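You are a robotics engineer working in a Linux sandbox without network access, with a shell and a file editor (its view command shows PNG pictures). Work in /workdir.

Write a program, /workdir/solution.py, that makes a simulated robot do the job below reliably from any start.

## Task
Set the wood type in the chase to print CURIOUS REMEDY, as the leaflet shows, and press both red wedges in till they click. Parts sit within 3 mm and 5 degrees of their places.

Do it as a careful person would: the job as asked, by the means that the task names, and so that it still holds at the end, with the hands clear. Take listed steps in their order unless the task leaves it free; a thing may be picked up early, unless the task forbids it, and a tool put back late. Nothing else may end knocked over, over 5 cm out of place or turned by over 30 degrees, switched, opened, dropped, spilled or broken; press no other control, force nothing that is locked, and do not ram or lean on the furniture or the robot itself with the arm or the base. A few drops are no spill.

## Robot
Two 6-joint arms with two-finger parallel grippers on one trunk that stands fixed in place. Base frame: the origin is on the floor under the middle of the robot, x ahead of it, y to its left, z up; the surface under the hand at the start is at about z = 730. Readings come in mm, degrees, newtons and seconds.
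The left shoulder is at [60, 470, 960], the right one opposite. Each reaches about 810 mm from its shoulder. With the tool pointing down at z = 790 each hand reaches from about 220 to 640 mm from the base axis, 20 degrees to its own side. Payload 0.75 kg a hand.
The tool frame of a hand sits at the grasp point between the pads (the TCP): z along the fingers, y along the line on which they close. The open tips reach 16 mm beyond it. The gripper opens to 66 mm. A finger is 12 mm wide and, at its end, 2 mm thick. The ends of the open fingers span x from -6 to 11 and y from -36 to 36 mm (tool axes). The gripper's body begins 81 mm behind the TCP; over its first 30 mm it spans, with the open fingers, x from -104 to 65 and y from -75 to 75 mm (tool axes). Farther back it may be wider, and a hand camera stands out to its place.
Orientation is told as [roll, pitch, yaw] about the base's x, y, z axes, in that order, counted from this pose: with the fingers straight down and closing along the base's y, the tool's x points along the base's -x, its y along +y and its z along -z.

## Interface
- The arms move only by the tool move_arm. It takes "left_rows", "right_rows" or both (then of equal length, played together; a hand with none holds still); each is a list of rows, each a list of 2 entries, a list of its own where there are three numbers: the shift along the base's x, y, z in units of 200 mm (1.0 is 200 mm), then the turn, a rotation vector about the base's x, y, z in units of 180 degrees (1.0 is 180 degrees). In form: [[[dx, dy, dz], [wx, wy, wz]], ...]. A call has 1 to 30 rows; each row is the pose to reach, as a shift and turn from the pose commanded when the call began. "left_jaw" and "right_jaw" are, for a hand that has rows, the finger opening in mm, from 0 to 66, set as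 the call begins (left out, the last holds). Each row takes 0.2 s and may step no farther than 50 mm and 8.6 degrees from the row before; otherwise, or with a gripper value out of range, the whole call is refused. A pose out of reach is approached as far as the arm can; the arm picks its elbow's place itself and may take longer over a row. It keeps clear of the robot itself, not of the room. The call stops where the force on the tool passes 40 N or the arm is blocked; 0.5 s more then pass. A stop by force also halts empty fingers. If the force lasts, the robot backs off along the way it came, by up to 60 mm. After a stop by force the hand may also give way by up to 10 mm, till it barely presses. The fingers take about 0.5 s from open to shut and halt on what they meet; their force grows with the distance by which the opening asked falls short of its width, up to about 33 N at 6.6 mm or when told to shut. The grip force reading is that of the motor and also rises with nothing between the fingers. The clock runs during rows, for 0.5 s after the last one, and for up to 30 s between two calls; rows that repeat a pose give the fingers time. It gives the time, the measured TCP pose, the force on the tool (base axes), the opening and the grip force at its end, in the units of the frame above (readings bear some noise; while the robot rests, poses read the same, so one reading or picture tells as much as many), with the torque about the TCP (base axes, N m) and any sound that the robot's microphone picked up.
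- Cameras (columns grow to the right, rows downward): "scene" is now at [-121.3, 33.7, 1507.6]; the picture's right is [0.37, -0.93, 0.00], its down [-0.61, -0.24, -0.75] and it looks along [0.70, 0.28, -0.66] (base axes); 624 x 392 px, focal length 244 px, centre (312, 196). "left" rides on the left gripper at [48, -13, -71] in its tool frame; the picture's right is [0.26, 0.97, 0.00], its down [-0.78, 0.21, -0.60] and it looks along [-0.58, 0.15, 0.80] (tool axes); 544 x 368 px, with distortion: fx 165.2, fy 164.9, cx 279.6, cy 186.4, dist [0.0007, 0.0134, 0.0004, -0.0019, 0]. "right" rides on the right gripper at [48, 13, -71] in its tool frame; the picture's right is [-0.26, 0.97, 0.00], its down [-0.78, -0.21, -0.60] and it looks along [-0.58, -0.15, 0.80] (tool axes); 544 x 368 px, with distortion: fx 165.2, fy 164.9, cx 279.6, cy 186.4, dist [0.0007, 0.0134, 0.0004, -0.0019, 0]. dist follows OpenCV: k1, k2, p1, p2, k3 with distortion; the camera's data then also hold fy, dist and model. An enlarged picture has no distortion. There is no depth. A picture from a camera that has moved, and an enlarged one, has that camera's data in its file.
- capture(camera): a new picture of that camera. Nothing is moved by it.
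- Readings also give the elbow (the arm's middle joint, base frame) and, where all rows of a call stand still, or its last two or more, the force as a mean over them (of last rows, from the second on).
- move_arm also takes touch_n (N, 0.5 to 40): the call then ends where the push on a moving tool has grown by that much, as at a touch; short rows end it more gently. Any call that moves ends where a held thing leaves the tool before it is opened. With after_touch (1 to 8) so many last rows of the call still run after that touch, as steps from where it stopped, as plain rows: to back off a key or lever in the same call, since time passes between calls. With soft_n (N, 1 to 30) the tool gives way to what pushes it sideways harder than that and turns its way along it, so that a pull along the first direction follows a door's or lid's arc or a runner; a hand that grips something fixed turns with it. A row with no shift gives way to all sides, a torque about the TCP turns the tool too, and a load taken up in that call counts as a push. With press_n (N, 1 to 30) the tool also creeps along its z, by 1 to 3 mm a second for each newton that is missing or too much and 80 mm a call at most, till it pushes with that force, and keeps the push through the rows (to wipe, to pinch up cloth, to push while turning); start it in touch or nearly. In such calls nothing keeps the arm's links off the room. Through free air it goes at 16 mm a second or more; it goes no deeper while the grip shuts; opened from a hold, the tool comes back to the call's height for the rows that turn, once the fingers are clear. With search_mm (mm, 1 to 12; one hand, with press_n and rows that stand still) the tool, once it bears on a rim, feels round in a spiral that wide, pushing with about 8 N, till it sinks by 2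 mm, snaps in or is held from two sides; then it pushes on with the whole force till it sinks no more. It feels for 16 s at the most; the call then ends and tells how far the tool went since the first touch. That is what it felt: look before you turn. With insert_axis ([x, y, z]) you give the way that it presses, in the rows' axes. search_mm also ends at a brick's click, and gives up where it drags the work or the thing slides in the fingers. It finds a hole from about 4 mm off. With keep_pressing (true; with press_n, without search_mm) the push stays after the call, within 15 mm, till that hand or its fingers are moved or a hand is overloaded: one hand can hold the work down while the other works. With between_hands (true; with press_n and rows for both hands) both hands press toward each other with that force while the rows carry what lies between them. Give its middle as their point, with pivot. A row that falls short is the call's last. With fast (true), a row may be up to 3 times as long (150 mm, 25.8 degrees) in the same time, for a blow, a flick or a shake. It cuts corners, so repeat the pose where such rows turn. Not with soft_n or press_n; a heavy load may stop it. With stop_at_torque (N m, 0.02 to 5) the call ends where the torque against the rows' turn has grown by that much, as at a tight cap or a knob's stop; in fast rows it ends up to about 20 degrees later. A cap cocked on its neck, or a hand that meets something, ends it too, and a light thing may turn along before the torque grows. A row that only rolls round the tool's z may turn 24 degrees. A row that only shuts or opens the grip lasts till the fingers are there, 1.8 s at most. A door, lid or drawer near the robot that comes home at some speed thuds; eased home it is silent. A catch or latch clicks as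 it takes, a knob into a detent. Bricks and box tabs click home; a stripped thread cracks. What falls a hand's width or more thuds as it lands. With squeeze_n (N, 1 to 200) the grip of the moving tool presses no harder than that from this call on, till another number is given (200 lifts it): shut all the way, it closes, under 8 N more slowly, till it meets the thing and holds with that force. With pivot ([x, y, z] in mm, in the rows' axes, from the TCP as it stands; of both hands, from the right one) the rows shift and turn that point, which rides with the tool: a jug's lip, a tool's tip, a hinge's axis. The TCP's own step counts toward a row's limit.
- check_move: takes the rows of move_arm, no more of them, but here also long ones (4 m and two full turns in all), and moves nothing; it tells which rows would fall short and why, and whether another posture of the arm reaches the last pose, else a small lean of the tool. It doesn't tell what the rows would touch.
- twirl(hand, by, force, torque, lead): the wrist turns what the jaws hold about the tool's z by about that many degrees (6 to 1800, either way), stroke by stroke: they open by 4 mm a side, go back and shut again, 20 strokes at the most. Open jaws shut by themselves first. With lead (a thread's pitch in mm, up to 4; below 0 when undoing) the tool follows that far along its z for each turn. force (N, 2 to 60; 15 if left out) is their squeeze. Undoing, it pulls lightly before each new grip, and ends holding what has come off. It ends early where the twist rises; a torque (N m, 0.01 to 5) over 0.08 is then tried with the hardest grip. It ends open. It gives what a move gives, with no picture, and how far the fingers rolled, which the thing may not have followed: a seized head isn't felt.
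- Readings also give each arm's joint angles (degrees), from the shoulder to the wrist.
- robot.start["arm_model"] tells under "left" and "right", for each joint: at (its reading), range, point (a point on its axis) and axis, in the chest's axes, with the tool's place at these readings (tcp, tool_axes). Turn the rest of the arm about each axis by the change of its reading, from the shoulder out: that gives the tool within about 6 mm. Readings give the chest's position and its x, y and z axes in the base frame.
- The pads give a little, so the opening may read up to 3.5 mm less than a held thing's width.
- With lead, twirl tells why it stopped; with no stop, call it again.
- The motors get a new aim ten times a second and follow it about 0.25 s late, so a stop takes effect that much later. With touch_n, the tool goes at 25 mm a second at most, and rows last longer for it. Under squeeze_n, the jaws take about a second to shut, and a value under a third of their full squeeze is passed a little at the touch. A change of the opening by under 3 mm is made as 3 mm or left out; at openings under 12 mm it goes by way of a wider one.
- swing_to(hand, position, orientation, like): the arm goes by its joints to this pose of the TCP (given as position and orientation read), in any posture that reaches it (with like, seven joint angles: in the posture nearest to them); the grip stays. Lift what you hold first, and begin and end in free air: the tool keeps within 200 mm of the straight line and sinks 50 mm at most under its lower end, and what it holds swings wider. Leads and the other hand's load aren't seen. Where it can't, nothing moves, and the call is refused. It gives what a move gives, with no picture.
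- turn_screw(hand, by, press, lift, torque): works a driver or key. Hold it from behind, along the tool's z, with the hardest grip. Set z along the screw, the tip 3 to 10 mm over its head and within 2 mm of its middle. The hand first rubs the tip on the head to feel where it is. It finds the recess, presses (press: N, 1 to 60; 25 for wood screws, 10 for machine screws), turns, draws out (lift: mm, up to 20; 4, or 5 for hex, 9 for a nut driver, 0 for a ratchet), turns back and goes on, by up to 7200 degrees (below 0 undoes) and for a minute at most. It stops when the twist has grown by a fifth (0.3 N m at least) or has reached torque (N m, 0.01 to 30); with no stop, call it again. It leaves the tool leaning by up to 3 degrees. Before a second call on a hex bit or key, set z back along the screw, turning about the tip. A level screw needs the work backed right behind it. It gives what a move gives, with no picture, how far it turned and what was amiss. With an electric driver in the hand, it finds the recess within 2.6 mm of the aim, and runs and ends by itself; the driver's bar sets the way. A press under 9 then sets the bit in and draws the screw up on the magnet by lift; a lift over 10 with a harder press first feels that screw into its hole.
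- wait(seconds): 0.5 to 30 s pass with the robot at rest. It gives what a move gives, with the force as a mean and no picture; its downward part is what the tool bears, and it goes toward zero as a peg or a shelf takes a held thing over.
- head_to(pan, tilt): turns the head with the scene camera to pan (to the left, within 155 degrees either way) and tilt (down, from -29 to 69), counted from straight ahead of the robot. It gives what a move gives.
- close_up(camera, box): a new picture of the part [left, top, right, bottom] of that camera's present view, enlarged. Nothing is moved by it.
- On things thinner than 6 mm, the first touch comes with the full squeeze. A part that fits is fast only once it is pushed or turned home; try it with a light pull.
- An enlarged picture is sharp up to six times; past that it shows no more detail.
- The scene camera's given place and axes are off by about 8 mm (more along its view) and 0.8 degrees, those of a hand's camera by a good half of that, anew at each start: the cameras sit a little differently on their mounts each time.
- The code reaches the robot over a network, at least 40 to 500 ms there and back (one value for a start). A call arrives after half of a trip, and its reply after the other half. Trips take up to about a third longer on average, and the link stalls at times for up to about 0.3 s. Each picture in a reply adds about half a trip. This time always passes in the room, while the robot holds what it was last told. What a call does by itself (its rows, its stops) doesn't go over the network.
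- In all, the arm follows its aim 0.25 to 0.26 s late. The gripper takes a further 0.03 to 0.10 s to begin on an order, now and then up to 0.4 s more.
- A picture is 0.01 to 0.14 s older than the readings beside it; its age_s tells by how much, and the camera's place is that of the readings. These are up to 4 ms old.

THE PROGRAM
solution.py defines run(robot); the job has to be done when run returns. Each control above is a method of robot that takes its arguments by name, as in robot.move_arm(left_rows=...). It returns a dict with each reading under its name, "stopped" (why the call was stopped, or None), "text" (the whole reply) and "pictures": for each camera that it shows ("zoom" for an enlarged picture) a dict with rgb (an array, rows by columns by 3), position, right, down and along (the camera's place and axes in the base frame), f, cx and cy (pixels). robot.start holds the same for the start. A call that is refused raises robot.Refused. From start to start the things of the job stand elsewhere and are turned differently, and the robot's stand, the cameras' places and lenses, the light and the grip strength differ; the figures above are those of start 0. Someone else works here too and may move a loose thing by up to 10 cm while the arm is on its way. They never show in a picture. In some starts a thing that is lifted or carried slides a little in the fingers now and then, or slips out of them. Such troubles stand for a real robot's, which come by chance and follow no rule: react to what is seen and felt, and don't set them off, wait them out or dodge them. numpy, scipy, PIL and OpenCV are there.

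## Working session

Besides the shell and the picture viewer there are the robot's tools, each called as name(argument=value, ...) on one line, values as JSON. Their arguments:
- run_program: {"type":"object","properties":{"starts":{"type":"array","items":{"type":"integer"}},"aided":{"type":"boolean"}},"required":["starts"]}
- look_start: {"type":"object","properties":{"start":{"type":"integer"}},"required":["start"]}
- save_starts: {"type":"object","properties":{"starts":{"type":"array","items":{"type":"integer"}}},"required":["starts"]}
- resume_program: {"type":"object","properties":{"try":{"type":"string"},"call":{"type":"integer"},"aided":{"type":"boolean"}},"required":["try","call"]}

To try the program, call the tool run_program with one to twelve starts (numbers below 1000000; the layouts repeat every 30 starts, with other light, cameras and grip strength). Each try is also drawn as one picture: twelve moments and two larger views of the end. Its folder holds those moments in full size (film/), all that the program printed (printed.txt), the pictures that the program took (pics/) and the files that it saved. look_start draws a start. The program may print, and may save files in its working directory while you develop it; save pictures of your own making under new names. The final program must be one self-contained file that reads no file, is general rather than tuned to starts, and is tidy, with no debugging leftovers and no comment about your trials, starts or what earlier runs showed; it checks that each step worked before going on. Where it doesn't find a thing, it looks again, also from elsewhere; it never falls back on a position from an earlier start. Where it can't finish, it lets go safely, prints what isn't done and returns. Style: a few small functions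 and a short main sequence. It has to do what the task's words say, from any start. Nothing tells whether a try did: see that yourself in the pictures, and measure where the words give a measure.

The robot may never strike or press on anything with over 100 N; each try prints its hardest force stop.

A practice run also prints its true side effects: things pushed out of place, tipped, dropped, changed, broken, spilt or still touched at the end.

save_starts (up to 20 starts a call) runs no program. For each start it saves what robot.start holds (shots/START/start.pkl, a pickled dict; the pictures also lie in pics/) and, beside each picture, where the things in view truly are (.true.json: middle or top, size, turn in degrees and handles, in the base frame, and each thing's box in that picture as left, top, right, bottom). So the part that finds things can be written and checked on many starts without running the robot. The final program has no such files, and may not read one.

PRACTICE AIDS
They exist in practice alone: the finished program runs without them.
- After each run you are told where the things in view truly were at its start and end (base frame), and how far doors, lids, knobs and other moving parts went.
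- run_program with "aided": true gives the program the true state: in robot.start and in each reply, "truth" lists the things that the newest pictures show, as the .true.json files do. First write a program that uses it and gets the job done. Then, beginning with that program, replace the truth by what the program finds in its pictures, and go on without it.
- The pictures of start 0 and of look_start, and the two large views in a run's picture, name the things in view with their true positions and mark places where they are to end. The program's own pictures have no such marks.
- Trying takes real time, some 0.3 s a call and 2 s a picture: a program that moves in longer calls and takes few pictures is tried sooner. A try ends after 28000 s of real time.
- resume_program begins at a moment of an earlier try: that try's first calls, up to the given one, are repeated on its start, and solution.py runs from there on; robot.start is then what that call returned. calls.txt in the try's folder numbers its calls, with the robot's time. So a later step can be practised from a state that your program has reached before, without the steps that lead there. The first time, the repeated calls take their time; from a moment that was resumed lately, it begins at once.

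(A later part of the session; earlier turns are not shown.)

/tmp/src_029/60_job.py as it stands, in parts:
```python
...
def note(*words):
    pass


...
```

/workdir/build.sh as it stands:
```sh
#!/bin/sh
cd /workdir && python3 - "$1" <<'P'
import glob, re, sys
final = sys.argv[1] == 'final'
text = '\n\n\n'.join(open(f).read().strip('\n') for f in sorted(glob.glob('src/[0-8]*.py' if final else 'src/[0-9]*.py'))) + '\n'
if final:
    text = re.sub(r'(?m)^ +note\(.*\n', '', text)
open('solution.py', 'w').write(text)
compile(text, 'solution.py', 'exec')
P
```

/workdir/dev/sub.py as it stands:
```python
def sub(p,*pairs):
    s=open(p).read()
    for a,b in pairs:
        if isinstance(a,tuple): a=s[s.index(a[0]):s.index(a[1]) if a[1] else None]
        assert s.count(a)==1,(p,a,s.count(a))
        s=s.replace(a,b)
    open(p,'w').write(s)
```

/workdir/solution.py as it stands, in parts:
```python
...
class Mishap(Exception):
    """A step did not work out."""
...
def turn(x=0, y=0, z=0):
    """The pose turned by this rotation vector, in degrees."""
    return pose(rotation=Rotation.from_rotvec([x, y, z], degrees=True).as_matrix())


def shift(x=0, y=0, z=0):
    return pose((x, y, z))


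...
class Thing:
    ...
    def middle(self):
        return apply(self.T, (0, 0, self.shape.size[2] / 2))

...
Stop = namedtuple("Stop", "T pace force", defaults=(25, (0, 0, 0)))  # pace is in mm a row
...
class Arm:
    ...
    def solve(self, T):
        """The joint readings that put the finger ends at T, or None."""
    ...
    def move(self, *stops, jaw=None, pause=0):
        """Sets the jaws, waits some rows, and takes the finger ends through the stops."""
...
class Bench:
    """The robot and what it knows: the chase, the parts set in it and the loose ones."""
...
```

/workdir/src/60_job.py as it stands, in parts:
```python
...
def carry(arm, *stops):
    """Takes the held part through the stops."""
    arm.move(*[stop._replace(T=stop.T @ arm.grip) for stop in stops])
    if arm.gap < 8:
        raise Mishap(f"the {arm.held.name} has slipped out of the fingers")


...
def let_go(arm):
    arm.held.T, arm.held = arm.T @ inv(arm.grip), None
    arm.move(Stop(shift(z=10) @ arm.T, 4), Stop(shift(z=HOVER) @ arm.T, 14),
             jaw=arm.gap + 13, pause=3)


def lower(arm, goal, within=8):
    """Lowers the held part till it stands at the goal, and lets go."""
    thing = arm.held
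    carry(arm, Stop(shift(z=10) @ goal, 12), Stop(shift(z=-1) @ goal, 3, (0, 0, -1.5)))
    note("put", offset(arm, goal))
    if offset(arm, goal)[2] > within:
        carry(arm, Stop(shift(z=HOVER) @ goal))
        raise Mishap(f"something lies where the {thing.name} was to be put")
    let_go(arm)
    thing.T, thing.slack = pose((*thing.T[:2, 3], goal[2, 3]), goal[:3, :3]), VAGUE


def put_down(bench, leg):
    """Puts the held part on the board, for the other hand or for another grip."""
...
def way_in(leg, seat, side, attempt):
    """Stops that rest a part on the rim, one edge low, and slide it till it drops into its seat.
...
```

```bash
cd /workdir && for s in 47 55 56 58 60 62 66; do echo == $s; grep -E "MISHAP|DROP|END|cpu" runs/030_start$s/notes.txt | grep -v "on purpose" | cut -c1-110; done
```

```text
== 47
  31 DROP bar [12.6  0.  38.8]
 301 MISHAP the left arm was stopped: stopped in row 10 (left hand): the held thing left the tool; the command
 339 DROP wedge [10.5  3.2 31. ]
 500 DROP wedge [-4.6  3.1 36.5]
cpu 350
== 55
  65 DROP U [ -8.3 -19.6  38.6]
 136 DROP I [-1.6  5.7 31.3]
 211 DROP U [ 3.1 -0.1 35.8]
 312 DROP S [ 2.8  4.  35.8]
 446 DROP E [ 0.3  7.4 35.1]
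 538 DROP Y [ -14.  -189.9   37.5]
 563 DROP cog [ 5.2 26.3 38.9]
cpu 434
== 56
 122 DROP S [-15.  -71.1  39.3]
 328 DROP wedge [16.2 43.3 38.8]
cpu 234
== 58
  46 DROP star [30.6 85.6 38.5]
 147 DROP C [ 2.4  0.8 39.1]
 266 DROP S [ -1.2 -31.5  39. ]
 344 DROP R [-7.7  5.6 38.1]
cpu 359
== 60
  43 DROP bar [ 2.6 -6.6 31. ]
 221 DROP R [-3.7 11.8 38.5]
 290 DROP E [-10.9 234.7  38.7]
 326 DROP M [-10.3   8.8  35.1]
 441 DROP Y [ -7.9 -38.3  38.4]
 553 DROP wedge [ -16.  -165.6   37.6]
cpu 343
== 62
  46 DROP star [ 4.3  5.  36.8]
 110 DROP C [ 9.9  4.1 38.9]
 214 DROP U [-21.  -44.2  38. ]
 471 DROP R [ -2.  -13.1  38.5]
 578 DROP E [-14.8 178.6  38.7]
 650 DROP M [ -4.8 -27.5  38.4]
 871 DROP wedge [24.3 17.7 38.9]
 955 DROP wedge [  1.7 -20.5  38.7]
 986 MISHAP the wedge was not found
cpu 734
== 66
  46 DROP star [20.6 57.2 38.5]
 151 DROP O [-2.2 43.2 38.9]
 213 DROP U [ 2.  19.1 39. ]
 315 DROP E [-6.  56.5 38.9]
 491 DROP Y [-14.2 -41.   38.4]
cpu 377
```

```bash
cd /workdir && cat dev/sub.py && python3 - <<'P'
import sys; sys.path.insert(0,'dev')
from sub import sub
sub('src/60_job.py', ('''        raise Mishap(f"something lies where the {thing.name} was to be put")
    let_go(arm)
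''','''        raise Mishap(f"something lies where the {thing.name} was to be put")
    if thing.name == "bar" and arm.gap < 15:  # it stands on its edge, so a finger tips it over
        top = shift(z=goal[2, 3] + 16 - arm.T[2, 3]) @ arm.T
        arm.move(Stop(top, 4), Stop(top @ shift(y=22), 3), jaw=25, pause=3)
    let_go(arm)
'''))
P
cat > dev/edge_test.py <<'P'

# ================================================================ practice test: the bar on its edge
_insert, DONE = insert, []
def tell(tag):
    truth = [t for e in LOG[-8:] for t in e[2].get('truth') or [] if 'bar' in t['name']]
    note(tag, [(tuple(t['centre']), t['tilt']) for t in truth[-1:]])
def insert(bench, leg, seat, side):
    arm = leg.arm
    if not DONE:
        DONE.append(1)
        rng = np.random.default_rng(int(1000 * abs(arm.q.sum())))
        (hover, near, *_), _ = way_in(leg, seat, side, 0)
        for s in rng.permutation([-1, 1]):
            T = shift(s * rng.uniform(18, 26), 0, 20) @ leg.goal
            T = T @ turn(y=s * rng.uniform(30, 45) * np.sign(T[0, 0]))
            if arm.solve(T @ arm.grip) is not None and arm.solve(shift(z=20) @ T @ arm.grip) is not None:
                break
        carry(arm, Stop(shift(z=20) @ T), Stop(T)); arm.move(Stop(arm.T), jaw=40, pause=3); arm.held = None
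        note('DROP', s)
        raise Mishap('dropped on purpose')
    return _insert(bench, leg, seat, side)
_survey = Bench.survey
def survey(self):
    _survey(self); tell('truth')
    note('survey', [(t.name, int(t.rest), t.middle.round().tolist()) for t in self.loose if t.name == 'bar'])
Bench.survey = survey
_seats = seats
def seats():
    return list(_seats())[:1]
P
./build.sh && cat dev/edge_test.py >> solution.py && python3 -m py_compile solution.py && echo ok
```

```text
def sub(p,*pairs):
    s=open(p).read()
    for a,b in pairs:
        if isinstance(a,tuple): a=s[s.index(a[0]):s.index(a[1]) if a[1] else None]
        assert s.count(a)==1,(p,a,s.count(a))
        s=s.replace(a,b)
    open(p,'w').write(s)
ok
```

run_program(starts=[44,45,46,47,48,49,50,51], aided=true)

```text
start 44: the program ran to its end; ended at 143 s after 56 calls; force stops 0; side effects: none; picture: runs/031_start44/film.png
truly, at the start (base frame, mm): spacing bar middle [625.0, 195.0, 747.0], turned -89.0 degrees; star type block middle [606.0, 365.0, 753.0], turned 85.0 degrees; letter c block middle [528.0, 15.0, 753.0], turned -88.0 degrees; letter u block middle [450.0, 15.0, 753.0], turned -92.0 degrees; letter r block middle [528.0, -51.0, 753.0], turned -83.0 degrees; letter i block middle [606.0, 431.0, 753.0], turned -94.0 degrees; letter o block middle [528.0, 497.0, 753.0], turned -97.0 degrees; letter u block middle [450.0, 365.0, 753.0], turned -92.0 degrees; letter s block middle [450.0, -51.0, 753.0], turned 97.0 degrees; letter r block middle [528.0, 431.0, 753.0], turned -84.0 degrees; letter e block middle [450.0, 431.0, 753.0], turned 85.0 degrees; letter m block middle [606.0, 15.0, 753.0], turned -91.0 degrees; letter e block middle [528.0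, -117.0, 753.0], turned -83.0 degrees; letter d block middle [450.0, 497.0, 753.0], turned 96.0 degrees; letter y block middle [450.0, -117.0, 753.0], turned -88.0 degrees; cog type block middle [528.0, 365.0, 753.0], turned -88.0 degrees
truly, at the end (base frame, mm): spacing bar middle [496.0, 190.0, 753.0], turned -90.0 degrees; star type block middle [606.0, 365.0, 753.0], turned 85.0 degrees; letter c block middle [528.0, 15.0, 753.0], turned -88.0 degrees; letter u block middle [450.0, 15.0, 753.0], turned -92.0 degrees; letter r block middle [528.0, -51.0, 753.0], turned -83.0 degrees; letter i block middle [606.0, 431.0, 753.0], turned -94.0 degrees; letter o block middle [528.0, 497.0, 753.0], turned -97.0 degrees; letter u block middle [450.0, 365.0, 753.0], turned -92.0 degrees; letter s block middle [450.0, -51.0, 753.0], turned 97.0 degrees; letter r block middle [528.0, 431.0, 753.0], turned -84.0 degrees; letter e block middle [450.0, 431.0, 753.0], turned 85.0 degrees; letter m block middle [606.0, 15.0, 753.0], turned -91.0 degrees; letter e block middle [528.0, -117.0, 753.0], turned -83.0 degrees; letter d block middle [450.0, 497.0, 753.0], turned 96.0 degrees; letter y block middle [450.0, -117.0, 753.0], turned -88.0 degrees; cog type block middle [528.0, 365.0, 753.0], turned -88.0 degrees
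Both rows are set and both wedges have clicked.

start 45: the program ran to its end; ended at 133 s after 53 calls; force stops 0; side effects: none; picture: runs/031_start45/film.png
truly, at the start (base frame, mm): spacing bar middle [625.0, 195.0, 747.0], turned -89.0 degrees; star type block middle [606.0, 365.0, 753.0], turned 85.0 degrees; letter c block middle [528.0, 15.0, 753.0], turned -88.0 degrees; letter u block middle [450.0, 15.0, 753.0], turned -92.0 degrees; letter r block middle [528.0, -51.0, 753.0], turned -83.0 degrees; letter i block middle [606.0, 431.0, 753.0], turned -94.0 degrees; letter o block middle [528.0, 497.0, 753.0], turned -97.0 degrees; letter u block middle [450.0, 365.0, 753.0], turned -92.0 degrees; letter s block middle [450.0, -51.0, 753.0], turned 97.0 degrees; letter r block middle [528.0, 431.0, 753.0], turned -84.0 degrees; letter e block middle [450.0, 431.0, 753.0], turned 85.0 degrees; letter m block middle [606.0, 15.0, 753.0], turned -91.0 degrees; letter e block middle [528.0, -117.0, 753.0], turned -83.0 degrees; letter d block middle [450.0, 497.0, 753.0], turned 96.0 degrees; letter y block middle [450.0, -117.0, 753.0], turned -88.0 degrees; cog type block middle [528.0, 365.0, 753.0], turned -88.0 degrees
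truly, at the end (base frame, mm): spacing bar middle [494.0, 191.0, 753.0], turned -90.0 degrees; star type block middle [606.0, 365.0, 753.0], turned 85.0 degrees; letter c block middle [528.0, 15.0, 753.0], turned -88.0 degrees; letter u block middle [450.0, 15.0, 753.0], turned -92.0 degrees; letter r block middle [528.0, -51.0, 753.0], turned -83.0 degrees; letter i block middle [606.0, 431.0, 753.0], turned -94.0 degrees; letter o block middle [528.0, 497.0, 753.0], turned -97.0 degrees; letter u block middle [450.0, 365.0, 753.0], turned -92.0 degrees; letter s block middle [450.0, -51.0, 753.0], turned 97.0 degrees; letter r block middle [528.0, 431.0, 753.0], turned -84.0 degrees; letter e block middle [450.0, 431.0, 753.0], turned 85.0 degrees; letter m block middle [606.0, 15.0, 753.0], turned -91.0 degrees; letter e block middle [528.0, -117.0, 753.0], turned -83.0 degrees; letter d block middle [450.0, 497.0, 753.0], turned 96.0 degrees; letter y block middle [450.0, -117.0, 753.0], turned -88.0 degrees; cog type block middle [528.0, 365.0, 753.0], turned -88.0 degrees
Both rows are set and both wedges have clicked.

start 46: the program ran to its end; ended at 170 s after 59 calls; force stops 0; side effects: none; picture: runs/031_start46/film.png
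truly, at the start (base frame, mm): spacing bar middle [625.0, 195.0, 747.0], turned -89.0 degrees; star type block middle [606.0, 365.0, 753.0], turned 85.0 degrees; letter c block middle [528.0, 15.0, 753.0], turned -88.0 degrees; letter u block middle [450.0, 15.0, 753.0], turned -92.0 degrees; letter r block middle [528.0, -51.0, 753.0], turned -83.0 degrees; letter i block middle [606.0, 431.0, 753.0], turned -94.0 degrees; letter o block middle [528.0, 497.0, 753.0], turned -97.0 degrees; letter u block middle [450.0, 365.0, 753.0], turned -92.0 degrees; letter s block middle [450.0, -51.0, 753.0], turned 97.0 degrees; letter r block middle [528.0, 431.0, 753.0], turned -84.0 degrees; letter e block middle [450.0, 431.0, 753.0], turned 85.0 degrees; letter m block middle [606.0, 15.0, 753.0], turned -91.0 degrees; letter e block middle [528.0, -117.0, 753.0], turned -83.0 degrees; letter d block middle [450.0, 497.0, 753.0], turned 96.0 degrees; letter y block middle [450.0, -117.0, 753.0], turned -88.0 degrees; cog type block middle [528.0, 365.0, 753.0], turned -88.0 degrees
truly, at the end (base frame, mm): spacing bar middle [495.0, 191.0, 753.0], turned -90.0 degrees; star type block middle [606.0, 365.0, 753.0], turned 85.0 degrees; letter c block middle [528.0, 15.0, 753.0], turned -88.0 degrees; letter u block middle [450.0, 15.0, 753.0], turned -92.0 degrees; letter r block middle [528.0, -51.0, 753.0], turned -83.0 degrees; letter i block middle [606.0, 431.0, 753.0], turned -94.0 degrees; letter o block middle [528.0, 497.0, 753.0], turned -97.0 degrees; letter u block middle [450.0, 365.0, 753.0], turned -92.0 degrees; letter s block middle [450.0, -51.0, 753.0], turned 97.0 degrees; letter r block middle [528.0, 431.0, 753.0], turned -84.0 degrees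; letter e block middle [450.0, 431.0, 753.0], turned 85.0 degrees; letter m block middle [606.0, 15.0, 753.0], turned -91.0 degrees; letter e block middle [528.0, -117.0, 753.0], turned -83.0 degrees; letter d block middle [450.0, 497.0, 753.0], turned 96.0 degrees; letter y block middle [450.0, -117.0, 753.0], turned -88.0 degrees; cog type block middle [528.0, 365.0, 753.0], turned -88.0 degrees
Both rows are set and both wedges have clicked.

start 47: the program ran to its end; ended at 255 s after 96 calls; force stops 0; side effects: none; picture: runs/031_start47/film.png
truly, at the start (base frame, mm): spacing bar middle [625.0, 195.0, 747.0], turned -89.0 degrees; star type block middle [606.0, 365.0, 753.0], turned 85.0 degrees; letter c block middle [528.0, 15.0, 753.0], turned -88.0 degrees; letter u block middle [450.0, 15.0, 753.0], turned -92.0 degrees; letter r block middle [528.0, -51.0, 753.0], turned -83.0 degrees; letter i block middle [606.0, 431.0, 753.0], turned -94.0 degrees; letter o block middle [528.0, 497.0, 753.0], turned -97.0 degrees; letter u block middle [450.0, 365.0, 753.0], turned -92.0 degrees; letter s block middle [450.0, -51.0, 753.0], turned 97.0 degrees; letter r block middle [528.0, 431.0, 753.0], turned -84.0 degrees; letter e block middle [450.0, 431.0, 753.0], turned 85.0 degrees; letter m block middle [606.0, 15.0, 753.0], turned -91.0 degrees; letter e block middle [528.0, -117.0, 753.0], turned -83.0 degrees; letter d block middle [450.0, 497.0, 753.0], turned 96.0 degrees; letter y block middle [450.0, -117.0, 753.0], turned -88.0 degrees; cog type block middle [528.0, 365.0, 753.0], turned -88.0 degrees
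truly, at the end (base frame, mm): spacing bar middle [494.0, 191.0, 753.0], turned -90.0 degrees; star type block middle [606.0, 365.0, 753.0], turned 85.0 degrees; letter c block middle [528.0, 15.0, 753.0], turned -88.0 degrees; letter u block middle [450.0, 15.0, 753.0], turned -92.0 degrees; letter r block middle [528.0, -51.0, 753.0], turned -83.0 degrees; letter i block middle [606.0, 431.0, 753.0], turned -94.0 degrees; letter o block middle [528.0, 497.0, 753.0], turned -97.0 degrees; letter u block middle [450.0, 365.0, 753.0], turned -92.0 degrees; letter s block middle [450.0, -51.0, 753.0], turned 97.0 degrees; letter r block middle [528.0, 431.0, 753.0], turned -84.0 degrees; letter e block middle [450.0, 431.0, 753.0], turned 85.0 degrees; letter m block middle [606.0, 15.0, 753.0], turned -91.0 degrees; letter e block middle [528.0, -117.0, 753.0], turned -83.0 degrees; letter d block middle [450.0, 497.0, 753.0], turned 96.0 degrees; letter y block middle [450.0, -117.0, 753.0], turned -88.0 degrees; cog type block middle [528.0, 365.0, 753.0], turned -88.0 degrees
Both rows are set and both wedges have clicked.

start 48: the program ran to its end; ended at 129 s after 55 calls; force stops 0; side effects: none; picture: runs/031_start48/film.png
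truly, at the start (base frame, mm): spacing bar middle [625.0, 195.0, 747.0], turned -89.0 degrees; star type block middle [606.0, 365.0, 753.0], turned 85.0 degrees; letter c block middle [528.0, 15.0, 753.0], turned -88.0 degrees; letter u block middle [450.0, 15.0, 753.0], turned -92.0 degrees; letter r block middle [528.0, -51.0, 753.0], turned -83.0 degrees; letter i block middle [606.0, 431.0, 753.0], turned -94.0 degrees; letter o block middle [528.0, 497.0, 753.0], turned -97.0 degrees; letter u block middle [450.0, 365.0, 753.0], turned -92.0 degrees; letter s block middle [450.0, -51.0, 753.0], turned 97.0 degrees; letter r block middle [528.0, 431.0, 753.0], turned -84.0 degrees; letter e block middle [450.0, 431.0, 753.0], turned 85.0 degrees; letter m block middle [606.0, 15.0, 753.0], turned -91.0 degrees; letter e block middle [528.0, -117.0, 753.0], turned -83.0 degrees; letter d block middle [450.0, 497.0, 753.0], turned 96.0 degrees; letter y block middle [450.0, -117.0, 753.0], turned -88.0 degrees; cog type block middle [528.0, 365.0, 753.0], turned -88.0 degrees
truly, at the end (base frame, mm): spacing bar middle [495.0, 191.0, 753.0], turned -90.0 degrees; star type block middle [606.0, 365.0, 753.0], turned 85.0 degrees; letter c block middle [528.0, 15.0, 753.0], turned -88.0 degrees; letter u block middle [450.0, 15.0, 753.0], turned -92.0 degrees; letter r block middle [528.0, -51.0, 753.0], turned -83.0 degrees; letter i block middle [606.0, 431.0, 753.0], turned -94.0 degrees; letter o block middle [528.0, 497.0, 753.0], turned -97.0 degrees; letter u block middle [450.0, 365.0, 753.0], turned -92.0 degrees; letter s block middle [450.0, -51.0, 753.0], turned 97.0 degrees; letter r block middle [528.0, 431.0, 753.0], turned -84.0 degrees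; letter e block middle [450.0, 431.0, 753.0], turned 85.0 degrees; letter m block middle [606.0, 15.0, 753.0], turned -91.0 degrees; letter e block middle [528.0, -117.0, 753.0], turned -83.0 degrees; letter d block middle [450.0, 497.0, 753.0], turned 96.0 degrees; letter y block middle [450.0, -117.0, 753.0], turned -88.0 degrees; cog type block middle [528.0, 365.0, 753.0], turned -88.0 degrees
Both rows are set and both wedges have clicked.

start 49: the program ran to its end; ended at 148 s after 57 calls; force stops 0; side effects: none; picture: runs/031_start49/film.png
truly, at the start (base frame, mm): spacing bar middle [625.0, 195.0, 747.0], turned -89.0 degrees; star type block middle [606.0, 365.0, 753.0], turned 85.0 degrees; letter c block middle [528.0, 15.0, 753.0], turned -88.0 degrees; letter u block middle [450.0, 15.0, 753.0], turned -92.0 degrees; letter r block middle [528.0, -51.0, 753.0], turned -83.0 degrees; letter i block middle [606.0, 431.0, 753.0], turned -94.0 degrees; letter o block middle [528.0, 497.0, 753.0], turned -97.0 degrees; letter u block middle [450.0, 365.0, 753.0], turned -92.0 degrees; letter s block middle [450.0, -51.0, 753.0], turned 97.0 degrees; letter r block middle [528.0, 431.0, 753.0], turned -84.0 degrees; letter e block middle [450.0, 431.0, 753.0], turned 85.0 degrees; letter m block middle [606.0, 15.0, 753.0], turned -91.0 degrees; letter e block middle [528.0, -117.0, 753.0], turned -83.0 degrees; letter d block middle [450.0, 497.0, 753.0], turned 96.0 degrees; letter y block middle [450.0, -117.0, 753.0], turned -88.0 degrees; cog type block middle [528.0, 365.0, 753.0], turned -88.0 degrees
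truly, at the end (base frame, mm): spacing bar middle [494.0, 191.0, 753.0], turned -90.0 degrees; star type block middle [606.0, 365.0, 753.0], turned 85.0 degrees; letter c block middle [528.0, 15.0, 753.0], turned -88.0 degrees; letter u block middle [450.0, 15.0, 753.0], turned -92.0 degrees; letter r block middle [528.0, -51.0, 753.0], turned -83.0 degrees; letter i block middle [606.0, 431.0, 753.0], turned -94.0 degrees; letter o block middle [528.0, 497.0, 753.0], turned -97.0 degrees; letter u block middle [450.0, 365.0, 753.0], turned -92.0 degrees; letter s block middle [450.0, -51.0, 753.0], turned 97.0 degrees; letter r block middle [528.0, 431.0, 753.0], turned -84.0 degrees; letter e block middle [450.0, 431.0, 753.0], turned 85.0 degrees; letter m block middle [606.0, 15.0, 753.0], turned -91.0 degrees; letter e block middle [528.0, -117.0, 753.0], turned -83.0 degrees; letter d block middle [450.0, 497.0, 753.0], turned 96.0 degrees; letter y block middle [450.0, -117.0, 753.0], turned -88.0 degrees; cog type block middle [528.0, 365.0, 753.0], turned -88.0 degrees
Both rows are set and both wedges have clicked.

start 50: the program ran to its end; ended at 148 s after 57 calls; force stops 0; side effects: none; picture: runs/031_start50/film.png
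truly, at the start (base frame, mm): spacing bar middle [625.0, 195.0, 747.0], turned -89.0 degrees; star type block middle [606.0, 365.0, 753.0], turned 85.0 degrees; letter c block middle [528.0, 15.0, 753.0], turned -88.0 degrees; letter u block middle [450.0, 15.0, 753.0], turned -92.0 degrees; letter r block middle [528.0, -51.0, 753.0], turned -83.0 degrees; letter i block middle [606.0, 431.0, 753.0], turned -94.0 degrees; letter o block middle [528.0, 497.0, 753.0], turned -97.0 degrees; letter u block middle [450.0, 365.0, 753.0], turned -92.0 degrees; letter s block middle [450.0, -51.0, 753.0], turned 97.0 degrees; letter r block middle [528.0, 431.0, 753.0], turned -84.0 degrees; letter e block middle [450.0, 431.0, 753.0], turned 85.0 degrees; letter m block middle [606.0, 15.0, 753.0], turned -91.0 degrees; letter e block middle [528.0, -117.0, 753.0], turned -83.0 degrees; letter d block middle [450.0, 497.0, 753.0], turned 96.0 degrees; letter y block middle [450.0, -117.0, 753.0], turned -88.0 degrees; cog type block middle [528.0, 365.0, 753.0], turned -88.0 degrees
truly, at the end (base frame, mm): spacing bar middle [494.0, 191.0, 753.0], turned -90.0 degrees; star type block middle [606.0, 365.0, 753.0], turned 85.0 degrees; letter c block middle [528.0, 15.0, 753.0], turned -88.0 degrees; letter u block middle [450.0, 15.0, 753.0], turned -92.0 degrees; letter r block middle [528.0, -51.0, 753.0], turned -83.0 degrees; letter i block middle [606.0, 431.0, 753.0], turned -94.0 degrees; letter o block middle [528.0, 497.0, 753.0], turned -97.0 degrees; letter u block middle [450.0, 365.0, 753.0], turned -92.0 degrees; letter s block middle [450.0, -51.0, 753.0], turned 97.0 degrees; letter r block middle [528.0, 431.0, 753.0], turned -84.0 degrees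; letter e block middle [450.0, 431.0, 753.0], turned 85.0 degrees; letter m block middle [606.0, 15.0, 753.0], turned -91.0 degrees; letter e block middle [528.0, -117.0, 753.0], turned -83.0 degrees; letter d block middle [450.0, 497.0, 753.0], turned 96.0 degrees; letter y block middle [450.0, -117.0, 753.0], turned -88.0 degrees; cog type block middle [528.0, 365.0, 753.0], turned -88.0 degrees
Both rows are set and both wedges have clicked.

start 51: the program ran to its end; ended at 129 s after 55 calls; force stops 0; side effects: none; picture: runs/031_start51/film.png
truly, at the start (base frame, mm): spacing bar middle [625.0, 195.0, 747.0], turned -89.0 degrees; star type block middle [606.0, 365.0, 753.0], turned 85.0 degrees; letter c block middle [528.0, 15.0, 753.0], turned -88.0 degrees; letter u block middle [450.0, 15.0, 753.0], turned -92.0 degrees; letter r block middle [528.0, -51.0, 753.0], turned -83.0 degrees; letter i block middle [606.0, 431.0, 753.0], turned -94.0 degrees; letter o block middle [528.0, 497.0, 753.0], turned -97.0 degrees; letter u block middle [450.0, 365.0, 753.0], turned -92.0 degrees; letter s block middle [450.0, -51.0, 753.0], turned 97.0 degrees; letter r block middle [528.0, 431.0, 753.0], turned -84.0 degrees; letter e block middle [450.0, 431.0, 753.0], turned 85.0 degrees; letter m block middle [606.0, 15.0, 753.0], turned -91.0 degrees; letter e block middle [528.0, -117.0, 753.0], turned -83.0 degrees; letter d block middle [450.0, 497.0, 753.0], turned 96.0 degrees; letter y block middle [450.0, -117.0, 753.0], turned -88.0 degrees; cog type block middle [528.0, 365.0, 753.0], turned -88.0 degrees
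truly, at the end (base frame, mm): spacing bar middle [496.0, 190.0, 753.0], turned -90.0 degrees; star type block middle [606.0, 365.0, 753.0], turned 85.0 degrees; letter c block middle [528.0, 15.0, 753.0], turned -88.0 degrees; letter u block middle [450.0, 15.0, 753.0], turned -92.0 degrees; letter r block middle [528.0, -51.0, 753.0], turned -83.0 degrees; letter i block middle [606.0, 431.0, 753.0], turned -94.0 degrees; letter o block middle [528.0, 497.0, 753.0], turned -97.0 degrees; letter u block middle [450.0, 365.0, 753.0], turned -92.0 degrees; letter s block middle [450.0, -51.0, 753.0], turned 97.0 degrees; letter r block middle [528.0, 431.0, 753.0], turned -84.0 degrees; letter e block middle [450.0, 431.0, 753.0], turned 85.0 degrees; letter m block middle [606.0, 15.0, 753.0], turned -91.0 degrees; letter e block middle [528.0, -117.0, 753.0], turned -83.0 degrees; letter d block middle [450.0, 497.0, 753.0], turned 96.0 degrees; letter y block middle [450.0, -117.0, 753.0], turned -88.0 degrees; cog type block middle [528.0, 365.0, 753.0], turned -88.0 degrees
Both rows are set and both wedges have clicked.
```

```bash
cd /workdir && for s in 44 45 46 47 48 49 50 51; do echo == $s; grep -E "MISHAP|DROP|END|truth|lifted|survey|examined" runs/031_start$s/notes.txt | grep -v "on purpose" | cut -c1-110 | tail -n +3; done
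```

```text
== 44
  29 lifted 18.80 [ 0.   0.1 -0.1 -0.1  0.  -0. ]
  29 MISHAP the left arm cannot reach [508. 237. 789.]
  39 truth [((613.0, 199.0, 747.0), 0)]
  39 survey [('bar', 0, [601.0, 201.0, 747.0])]
  45 lifted 18.80 [ 0.   0.5 -1.7  0.3  0.  -0. ]
  56 truth [((496.0, 190.0, 753.0), 0)]
  56 survey [('bar', 0, [484.0, 192.0, 753.0])]
== 45
  27 lifted 18.90 [ 0.   2.  -1.1  0.2  0.   0. ]
  27 MISHAP the left arm cannot reach [468. 239. 788.]
  37 truth [((625.0, 199.0, 747.0), 0)]
  37 survey [('bar', 0, [620.0, 201.0, 747.0])]
  42 lifted 18.90 [ 0.   1.4 -1.4  0.5  0.   0. ]
  53 truth [((494.0, 191.0, 753.0), 0)]
  53 survey [('bar', 0, [490.0, 192.0, 752.0])]
== 46
  32 lifted 18.80 [ 0.  -0.5 -1.   0.3  0.  -0. ]
  32 MISHAP the left arm cannot reach [522. 244. 767.]
  43 truth [((620.0, 191.0, 747.0), 0)]
  43 survey [('bar', 0, [621.0, 200.0, 745.0])]
  48 lifted 18.80 [ 0.   0.4 -1.4  0.7  0.   0. ]
  59 truth [((495.0, 191.0, 753.0), 0)]
  59 survey [('bar', 0, [496.0, 200.0, 751.0])]
== 47
  29 lifted 18.80 [ 0.   0.6 -0.4  0.2  0.  -0. ]
  31 DROP 1
  61 examined bar 6 0.96 [517.1 196.3 765.3] [-0.1  0.   1. ] [1.  0.  0.1]
  61 truth [((514.0, 189.0, 763.0), 0)]
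  61 survey [('bar', 0, [517.0, 196.0, 765.0])]
  68 lifted 19.00 [ 0.   1.1 -1.1  0.4  0.   0. ]
  80 truth [((595.0, 218.0, 747.0), 0)]
  80 survey [('bar', 0, [599.0, 225.0, 746.0])]
  84 lifted 18.80 [ 0.   0.2 -0.9  0.2  0.   0. ]
  96 truth [((494.0, 191.0, 753.0), 0)]
  96 survey [('bar', 0, [500.0, 197.0, 751.0])]
== 48
  28 lifted 18.90 [ 0.   0.6 -0.7  0.5 -0.   0. ]
  28 MISHAP the left arm cannot reach [497. 237. 788.]
  38 truth [((620.0, 198.0, 747.0), 0)]
  38 survey [('bar', 0, [601.0, 201.0, 746.0])]
  44 lifted 18.90 [ 0.  -0.2 -0.5 -0.1  0.   0. ]
  55 truth [((495.0, 191.0, 753.0), 0)]
  55 survey [('bar', 0, [477.0, 192.0, 752.0])]
== 49
  30 lifted 18.90 [ 0.  -0.1  1.6  0.  -0.   0. ]
  30 MISHAP the left arm cannot reach [465. 238. 789.]
  40 truth [((621.0, 198.0, 747.0), 0)]
  40 survey [('bar', 0, [619.0, 202.0, 746.0])]
  46 lifted 18.90 [ 0.   0.2  0.8  0.2 -0.   0. ]
  57 truth [((494.0, 191.0, 753.0), 0)]
  57 survey [('bar', 0, [493.0, 193.0, 751.0])]
== 50
  29 lifted 18.90 [ 0.  -0.6  0.8  0.2 -0.  -0. ]
  29 MISHAP the left arm cannot reach [537. 235. 768.]
  40 truth [((623.0, 202.0, 747.0), 0)]
  40 survey [('bar', 0, [641.0, 201.0, 744.0])]
  46 lifted 18.90 [ 0.  -0.1  1.1  0.1 -0.   0. ]
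  57 truth [((494.0, 191.0, 753.0), 0)]
  57 survey [('bar', 0, [513.0, 191.0, 750.0])]
== 51
  29 lifted 18.90 [ 0.   0.7 -0.7  0.5  0.  -0. ]
  29 MISHAP the left arm cannot reach [505. 233. 788.]
  39 truth [((618.0, 204.0, 747.0), 0)]
  39 survey [('bar', 0, [599.0, 202.0, 746.0])]
  44 lifted 18.90 [ 0.   0.5 -1.8  0.6  0.  -0. ]
  55 truth [((496.0, 190.0, 753.0), 0)]
  55 survey [('bar', 0, [477.0, 187.0, 752.0])]
```

```bash
cd /workdir && python3 - <<'P'
import sys; sys.path.insert(0,'dev')
from sub import sub
sub('dev/edge_test.py', (("        for s in rng.permutation","        carry(arm, Stop(shift(z=20)"), '''        s = rng.uniform(62, 69)
        T = shift(s, 0, rng.uniform(14, 30)) @ leg.goal
'''))
P
./build.sh && cat dev/edge_test.py >> solution.py && python3 -m py_compile solution.py && echo ok
```

```text
ok
```

run_program(starts=[44,45,46,47,48,49], aided=true)

```text
start 44: the program ran to its end; ended at 168 s after 65 calls; force stops 0; side effects: none; picture: runs/032_start44/film.png
truly, at the start (base frame, mm): spacing bar middle [625.0, 195.0, 747.0], turned -89.0 degrees; star type block middle [606.0, 365.0, 753.0], turned 85.0 degrees; letter c block middle [528.0, 15.0, 753.0], turned -88.0 degrees; letter u block middle [450.0, 15.0, 753.0], turned -92.0 degrees; letter r block middle [528.0, -51.0, 753.0], turned -83.0 degrees; letter i block middle [606.0, 431.0, 753.0], turned -94.0 degrees; letter o block middle [528.0, 497.0, 753.0], turned -97.0 degrees; letter u block middle [450.0, 365.0, 753.0], turned -92.0 degrees; letter s block middle [450.0, -51.0, 753.0], turned 97.0 degrees; letter r block middle [528.0, 431.0, 753.0], turned -84.0 degrees; letter e block middle [450.0, 431.0, 753.0], turned 85.0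 degrees; letter m block middle [606.0, 15.0, 753.0], turned -91.0 degrees; letter e block middle [528.0, -117.0, 753.0], turned -83.0 degrees; letter d block middle [450.0, 497.0, 753.0], turned 96.0 degrees; letter y block middle [450.0, -117.0, 753.0], turned -88.0 degrees; cog type block middle [528.0, 365.0, 753.0], turned -88.0 degrees
truly, at the end (base frame, mm): spacing bar middle [495.0, 191.0, 753.0], turned -90.0 degrees; star type block middle [605.0, 365.0, 753.0], turned 85.0 degrees; letter c block middle [527.0, 15.0, 753.0], turned -88.0 degrees; letter u block middle [449.0, 15.0, 753.0], turned -92.0 degrees; letter r block middle [527.0, -51.0, 753.0], turned -83.0 degrees; letter i block middle [605.0, 431.0, 753.0], turned -94.0 degrees; letter o block middle [527.0, 497.0, 753.0], turned -97.0 degrees; letter u block middle [449.0, 365.0, 753.0], turned -92.0 degrees; letter s block middle [450.0, -51.0, 753.0], turned 97.0 degrees; letter r block middle [527.0, 431.0, 753.0], turned -84.0 degrees; letter e block middle [449.0, 431.0, 753.0], turned 85.0 degrees; letter m block middle [605.0, 15.0, 753.0], turned -91.0 degrees; letter e block middle [527.0, -117.0, 753.0], turned -83.0 degrees; letter d block middle [449.0, 497.0, 753.0], turned 96.0 degrees; letter y block middle [450.0, -117.0, 753.0], turned -88.0 degrees; cog type block middle [527.0, 365.0, 753.0], turned -88.0 degrees
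Both rows are set and both wedges have clicked.

start 45: the program ran to its end; ended at 130 s after 53 calls; force stops 0; side effects: none; picture: runs/032_start45/film.png
truly, at the start (base frame, mm): spacing bar middle [625.0, 195.0, 747.0], turned -89.0 degrees; star type block middle [606.0, 365.0, 753.0], turned 85.0 degrees; letter c block middle [528.0, 15.0, 753.0], turned -88.0 degrees; letter u block middle [450.0, 15.0, 753.0], turned -92.0 degrees; letter r block middle [528.0, -51.0, 753.0], turned -83.0 degrees; letter i block middle [606.0, 431.0, 753.0], turned -94.0 degrees; letter o block middle [528.0, 497.0, 753.0], turned -97.0 degrees; letter u block middle [450.0, 365.0, 753.0], turned -92.0 degrees; letter s block middle [450.0, -51.0, 753.0], turned 97.0 degrees; letter r block middle [528.0, 431.0, 753.0], turned -84.0 degrees; letter e block middle [450.0, 431.0, 753.0], turned 85.0 degrees; letter m block middle [606.0, 15.0, 753.0], turned -91.0 degrees; letter e block middle [528.0, -117.0, 753.0], turned -83.0 degrees; letter d block middle [450.0, 497.0, 753.0], turned 96.0 degrees; letter y block middle [450.0, -117.0, 753.0], turned -88.0 degrees; cog type block middle [528.0, 365.0, 753.0], turned -88.0 degrees
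truly, at the end (base frame, mm): spacing bar middle [494.0, 191.0, 753.0], turned -90.0 degrees; star type block middle [606.0, 365.0, 753.0], turned 85.0 degrees; letter c block middle [528.0, 15.0, 753.0], turned -88.0 degrees; letter u block middle [450.0, 15.0, 753.0], turned -92.0 degrees; letter r block middle [528.0, -51.0, 753.0], turned -83.0 degrees; letter i block middle [606.0, 431.0, 753.0], turned -94.0 degrees; letter o block middle [528.0, 497.0, 753.0], turned -97.0 degrees; letter u block middle [450.0, 365.0, 753.0], turned -92.0 degrees; letter s block middle [450.0, -51.0, 753.0], turned 97.0 degrees; letter r block middle [528.0, 431.0, 753.0], turned -84.0 degrees; letter e block middle [450.0, 431.0, 753.0], turned 85.0 degrees; letter m block middle [606.0, 15.0, 753.0], turned -91.0 degrees; letter e block middle [528.0, -117.0, 753.0], turned -83.0 degrees; letter d block middle [450.0, 497.0, 753.0], turned 96.0 degrees; letter y block middle [450.0, -117.0, 753.0], turned -88.0 degrees; cog type block middle [528.0, 365.0, 753.0], turned -88.0 degrees
Both rows are set and both wedges have clicked.

start 46: the program ran to its end; ended at 178 s after 76 calls; force stops 0; side effects: none; picture: runs/032_start46/film.png
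truly, at the start (base frame, mm): spacing bar middle [625.0, 195.0, 747.0], turned -89.0 degrees; star type block middle [606.0, 365.0, 753.0], turned 85.0 degrees; letter c block middle [528.0, 15.0, 753.0], turned -88.0 degrees; letter u block middle [450.0, 15.0, 753.0], turned -92.0 degrees; letter r block middle [528.0, -51.0, 753.0], turned -83.0 degrees; letter i block middle [606.0, 431.0, 753.0], turned -94.0 degrees; letter o block middle [528.0, 497.0, 753.0], turned -97.0 degrees; letter u block middle [450.0, 365.0, 753.0], turned -92.0 degrees; letter s block middle [450.0, -51.0, 753.0], turned 97.0 degrees; letter r block middle [528.0, 431.0, 753.0], turned -84.0 degrees; letter e block middle [450.0, 431.0, 753.0], turned 85.0 degrees; letter m block middle [606.0, 15.0, 753.0], turned -91.0 degrees; letter e block middle [528.0, -117.0, 753.0], turned -83.0 degrees; letter d block middle [450.0, 497.0, 753.0], turned 96.0 degrees; letter y block middle [450.0, -117.0, 753.0], turned -88.0 degrees; cog type block middle [528.0, 365.0, 753.0], turned -88.0 degrees
truly, at the end (base frame, mm): spacing bar middle [494.0, 191.0, 753.0], turned -90.0 degrees; star type block middle [606.0, 365.0, 753.0], turned 85.0 degrees; letter c block middle [528.0, 15.0, 753.0], turned -88.0 degrees; letter u block middle [450.0, 15.0, 753.0], turned -92.0 degrees; letter r block middle [528.0, -51.0, 753.0], turned -83.0 degrees; letter i block middle [606.0, 431.0, 753.0], turned -94.0 degrees; letter o block middle [528.0, 497.0, 753.0], turned -97.0 degrees; letter u block middle [450.0, 365.0, 753.0], turned -92.0 degrees; letter s block middle [450.0, -51.0, 753.0], turned 97.0 degrees; letter r block middle [528.0, 431.0, 753.0], turned -84.0 degrees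; letter e block middle [450.0, 431.0, 753.0], turned 85.0 degrees; letter m block middle [606.0, 15.0, 753.0], turned -91.0 degrees; letter e block middle [528.0, -117.0, 753.0], turned -83.0 degrees; letter d block middle [450.0, 497.0, 753.0], turned 96.0 degrees; letter y block middle [450.0, -117.0, 753.0], turned -88.0 degrees; cog type block middle [528.0, 365.0, 753.0], turned -88.0 degrees
Both rows are set and both wedges have clicked.

start 47: the program ran to its end; ended at 166 s after 66 calls; force stops 0; side effects: none; picture: runs/032_start47/film.png
truly, at the start (base frame, mm): spacing bar middle [625.0, 195.0, 747.0], turned -89.0 degrees; star type block middle [606.0, 365.0, 753.0], turned 85.0 degrees; letter c block middle [528.0, 15.0, 753.0], turned -88.0 degrees; letter u block middle [450.0, 15.0, 753.0], turned -92.0 degrees; letter r block middle [528.0, -51.0, 753.0], turned -83.0 degrees; letter i block middle [606.0, 431.0, 753.0], turned -94.0 degrees; letter o block middle [528.0, 497.0, 753.0], turned -97.0 degrees; letter u block middle [450.0, 365.0, 753.0], turned -92.0 degrees; letter s block middle [450.0, -51.0, 753.0], turned 97.0 degrees; letter r block middle [528.0, 431.0, 753.0], turned -84.0 degrees; letter e block middle [450.0, 431.0, 753.0], turned 85.0 degrees; letter m block middle [606.0, 15.0, 753.0], turned -91.0 degrees; letter e block middle [528.0, -117.0, 753.0], turned -83.0 degrees; letter d block middle [450.0, 497.0, 753.0], turned 96.0 degrees; letter y block middle [450.0, -117.0, 753.0], turned -88.0 degrees; cog type block middle [528.0, 365.0, 753.0], turned -88.0 degrees
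truly, at the end (base frame, mm): spacing bar middle [494.0, 191.0, 753.0], turned -90.0 degrees; star type block middle [605.0, 365.0, 753.0], turned 85.0 degrees; letter c block middle [527.0, 15.0, 753.0], turned -88.0 degrees; letter u block middle [450.0, 15.0, 753.0], turned -92.0 degrees; letter r block middle [528.0, -51.0, 753.0], turned -83.0 degrees; letter i block middle [605.0, 431.0, 753.0], turned -94.0 degrees; letter o block middle [527.0, 497.0, 753.0], turned -97.0 degrees; letter u block middle [449.0, 365.0, 753.0], turned -92.0 degrees; letter s block middle [450.0, -51.0, 753.0], turned 97.0 degrees; letter r block middle [527.0, 431.0, 753.0], turned -84.0 degrees; letter e block middle [449.0, 431.0, 753.0], turned 85.0 degrees; letter m block middle [606.0, 15.0, 753.0], turned -91.0 degrees; letter e block middle [528.0, -117.0, 753.0], turned -83.0 degrees; letter d block middle [449.0, 497.0, 753.0], turned 96.0 degrees; letter y block middle [450.0, -117.0, 753.0], turned -88.0 degrees; cog type block middle [527.0, 365.0, 753.0], turned -88.0 degrees
Both rows are set and both wedges have clicked.

start 48: the program ran to its end; ended at 854 s after 409 calls; force stops 0; side effects: none; picture: runs/032_start48/film.png
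truly, at the start (base frame, mm): spacing bar middle [625.0, 195.0, 747.0], turned -89.0 degrees; star type block middle [606.0, 365.0, 753.0], turned 85.0 degrees; letter c block middle [528.0, 15.0, 753.0], turned -88.0 degrees; letter u block middle [450.0, 15.0, 753.0], turned -92.0 degrees; letter r block middle [528.0, -51.0, 753.0], turned -83.0 degrees; letter i block middle [606.0, 431.0, 753.0], turned -94.0 degrees; letter o block middle [528.0, 497.0, 753.0], turned -97.0 degrees; letter u block middle [450.0, 365.0, 753.0], turned -92.0 degrees; letter s block middle [450.0, -51.0, 753.0], turned 97.0 degrees; letter r block middle [528.0, 431.0, 753.0], turned -84.0 degrees; letter e block middle [450.0, 431.0, 753.0], turned 85.0 degrees; letter m block middle [606.0, 15.0, 753.0], turned -91.0 degrees; letter e block middle [528.0, -117.0, 753.0], turned -83.0 degrees; letter d block middle [450.0, 497.0, 753.0], turned 96.0 degrees; letter y block middle [450.0, -117.0, 753.0], turned -88.0 degrees; cog type block middle [528.0, 365.0, 753.0], turned -88.0 degrees
truly, at the end (base frame, mm): spacing bar middle [363.0, 603.0, 736.0], turned -178.0 degrees; star type block middle [606.0, 365.0, 753.0], turned 85.0 degrees; letter c block middle [528.0, 15.0, 753.0], turned -88.0 degrees; letter u block middle [450.0, 15.0, 753.0], turned -92.0 degrees; letter r block middle [528.0, -51.0, 753.0], turned -83.0 degrees; letter i block middle [606.0, 431.0, 753.0], turned -94.0 degrees; letter o block middle [528.0, 497.0, 753.0], turned -97.0 degrees; letter u block middle [450.0, 365.0, 753.0], turned -92.0 degrees; letter s block middle [450.0, -51.0, 753.0], turned 97.0 degrees; letter r block middle [528.0, 431.0, 753.0], turned -84.0 degrees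; letter e block middle [450.0, 431.0, 753.0], turned 85.0 degrees; letter m block middle [606.0, 15.0, 753.0], turned -91.0 degrees; letter e block middle [528.0, -117.0, 753.0], turned -83.0 degrees; letter d block middle [450.0, 497.0, 753.0], turned 96.0 degrees; letter y block middle [450.0, -117.0, 753.0], turned -88.0 degrees; cog type block middle [528.0, 365.0, 753.0], turned -88.0 degrees
Not finished: the bar cannot be gripped where it lies. Not set: cog, wedge, C, D, U, star, E, R, S, O, U, R, Y, wedge, M, I, E, bar.

start 49: the program ran to its end; ended at 129 s after 51 calls; force stops 0; side effects: none; picture: runs/032_start49/film.png
truly, at the start (base frame, mm): spacing bar middle [625.0, 195.0, 747.0], turned -89.0 degrees; star type block middle [606.0, 365.0, 753.0], turned 85.0 degrees; letter c block middle [528.0, 15.0, 753.0], turned -88.0 degrees; letter u block middle [450.0, 15.0, 753.0], turned -92.0 degrees; letter r block middle [528.0, -51.0, 753.0], turned -83.0 degrees; letter i block middle [606.0, 431.0, 753.0], turned -94.0 degrees; letter o block middle [528.0, 497.0, 753.0], turned -97.0 degrees; letter u block middle [450.0, 365.0, 753.0], turned -92.0 degrees; letter s block middle [450.0, -51.0, 753.0], turned 97.0 degrees; letter r block middle [528.0, 431.0, 753.0], turned -84.0 degrees; letter e block middle [450.0, 431.0, 753.0], turned 85.0 degrees; letter m block middle [606.0, 15.0, 753.0], turned -91.0 degrees; letter e block middle [528.0, -117.0, 753.0], turned -83.0 degrees; letter d block middle [450.0, 497.0, 753.0], turned 96.0 degrees; letter y block middle [450.0, -117.0, 753.0], turned -88.0 degrees; cog type block middle [528.0, 365.0, 753.0], turned -88.0 degrees
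truly, at the end (base frame, mm): spacing bar middle [494.0, 191.0, 753.0], turned -90.0 degrees; star type block middle [606.0, 365.0, 753.0], turned 85.0 degrees; letter c block middle [528.0, 15.0, 753.0], turned -88.0 degrees; letter u block middle [450.0, 15.0, 753.0], turned -92.0 degrees; letter r block middle [528.0, -51.0, 753.0], turned -83.0 degrees; letter i block middle [606.0, 431.0, 753.0], turned -94.0 degrees; letter o block middle [528.0, 497.0, 753.0], turned -97.0 degrees; letter u block middle [450.0, 365.0, 753.0], turned -92.0 degrees; letter s block middle [450.0, -51.0, 753.0], turned 97.0 degrees; letter r block middle [528.0, 431.0, 753.0], turned -84.0 degrees; letter e block middle [450.0, 431.0, 753.0], turned 85.0 degrees; letter m block middle [606.0, 15.0, 753.0], turned -91.0 degrees; letter e block middle [528.0, -117.0, 753.0], turned -83.0 degrees; letter d block middle [450.0, 497.0, 753.0], turned 96.0 degrees; letter y block middle [450.0, -117.0, 753.0], turned -88.0 degrees; cog type block middle [528.0, 365.0, 753.0], turned -88.0 degrees
Both rows are set and both wedges have clicked.
```

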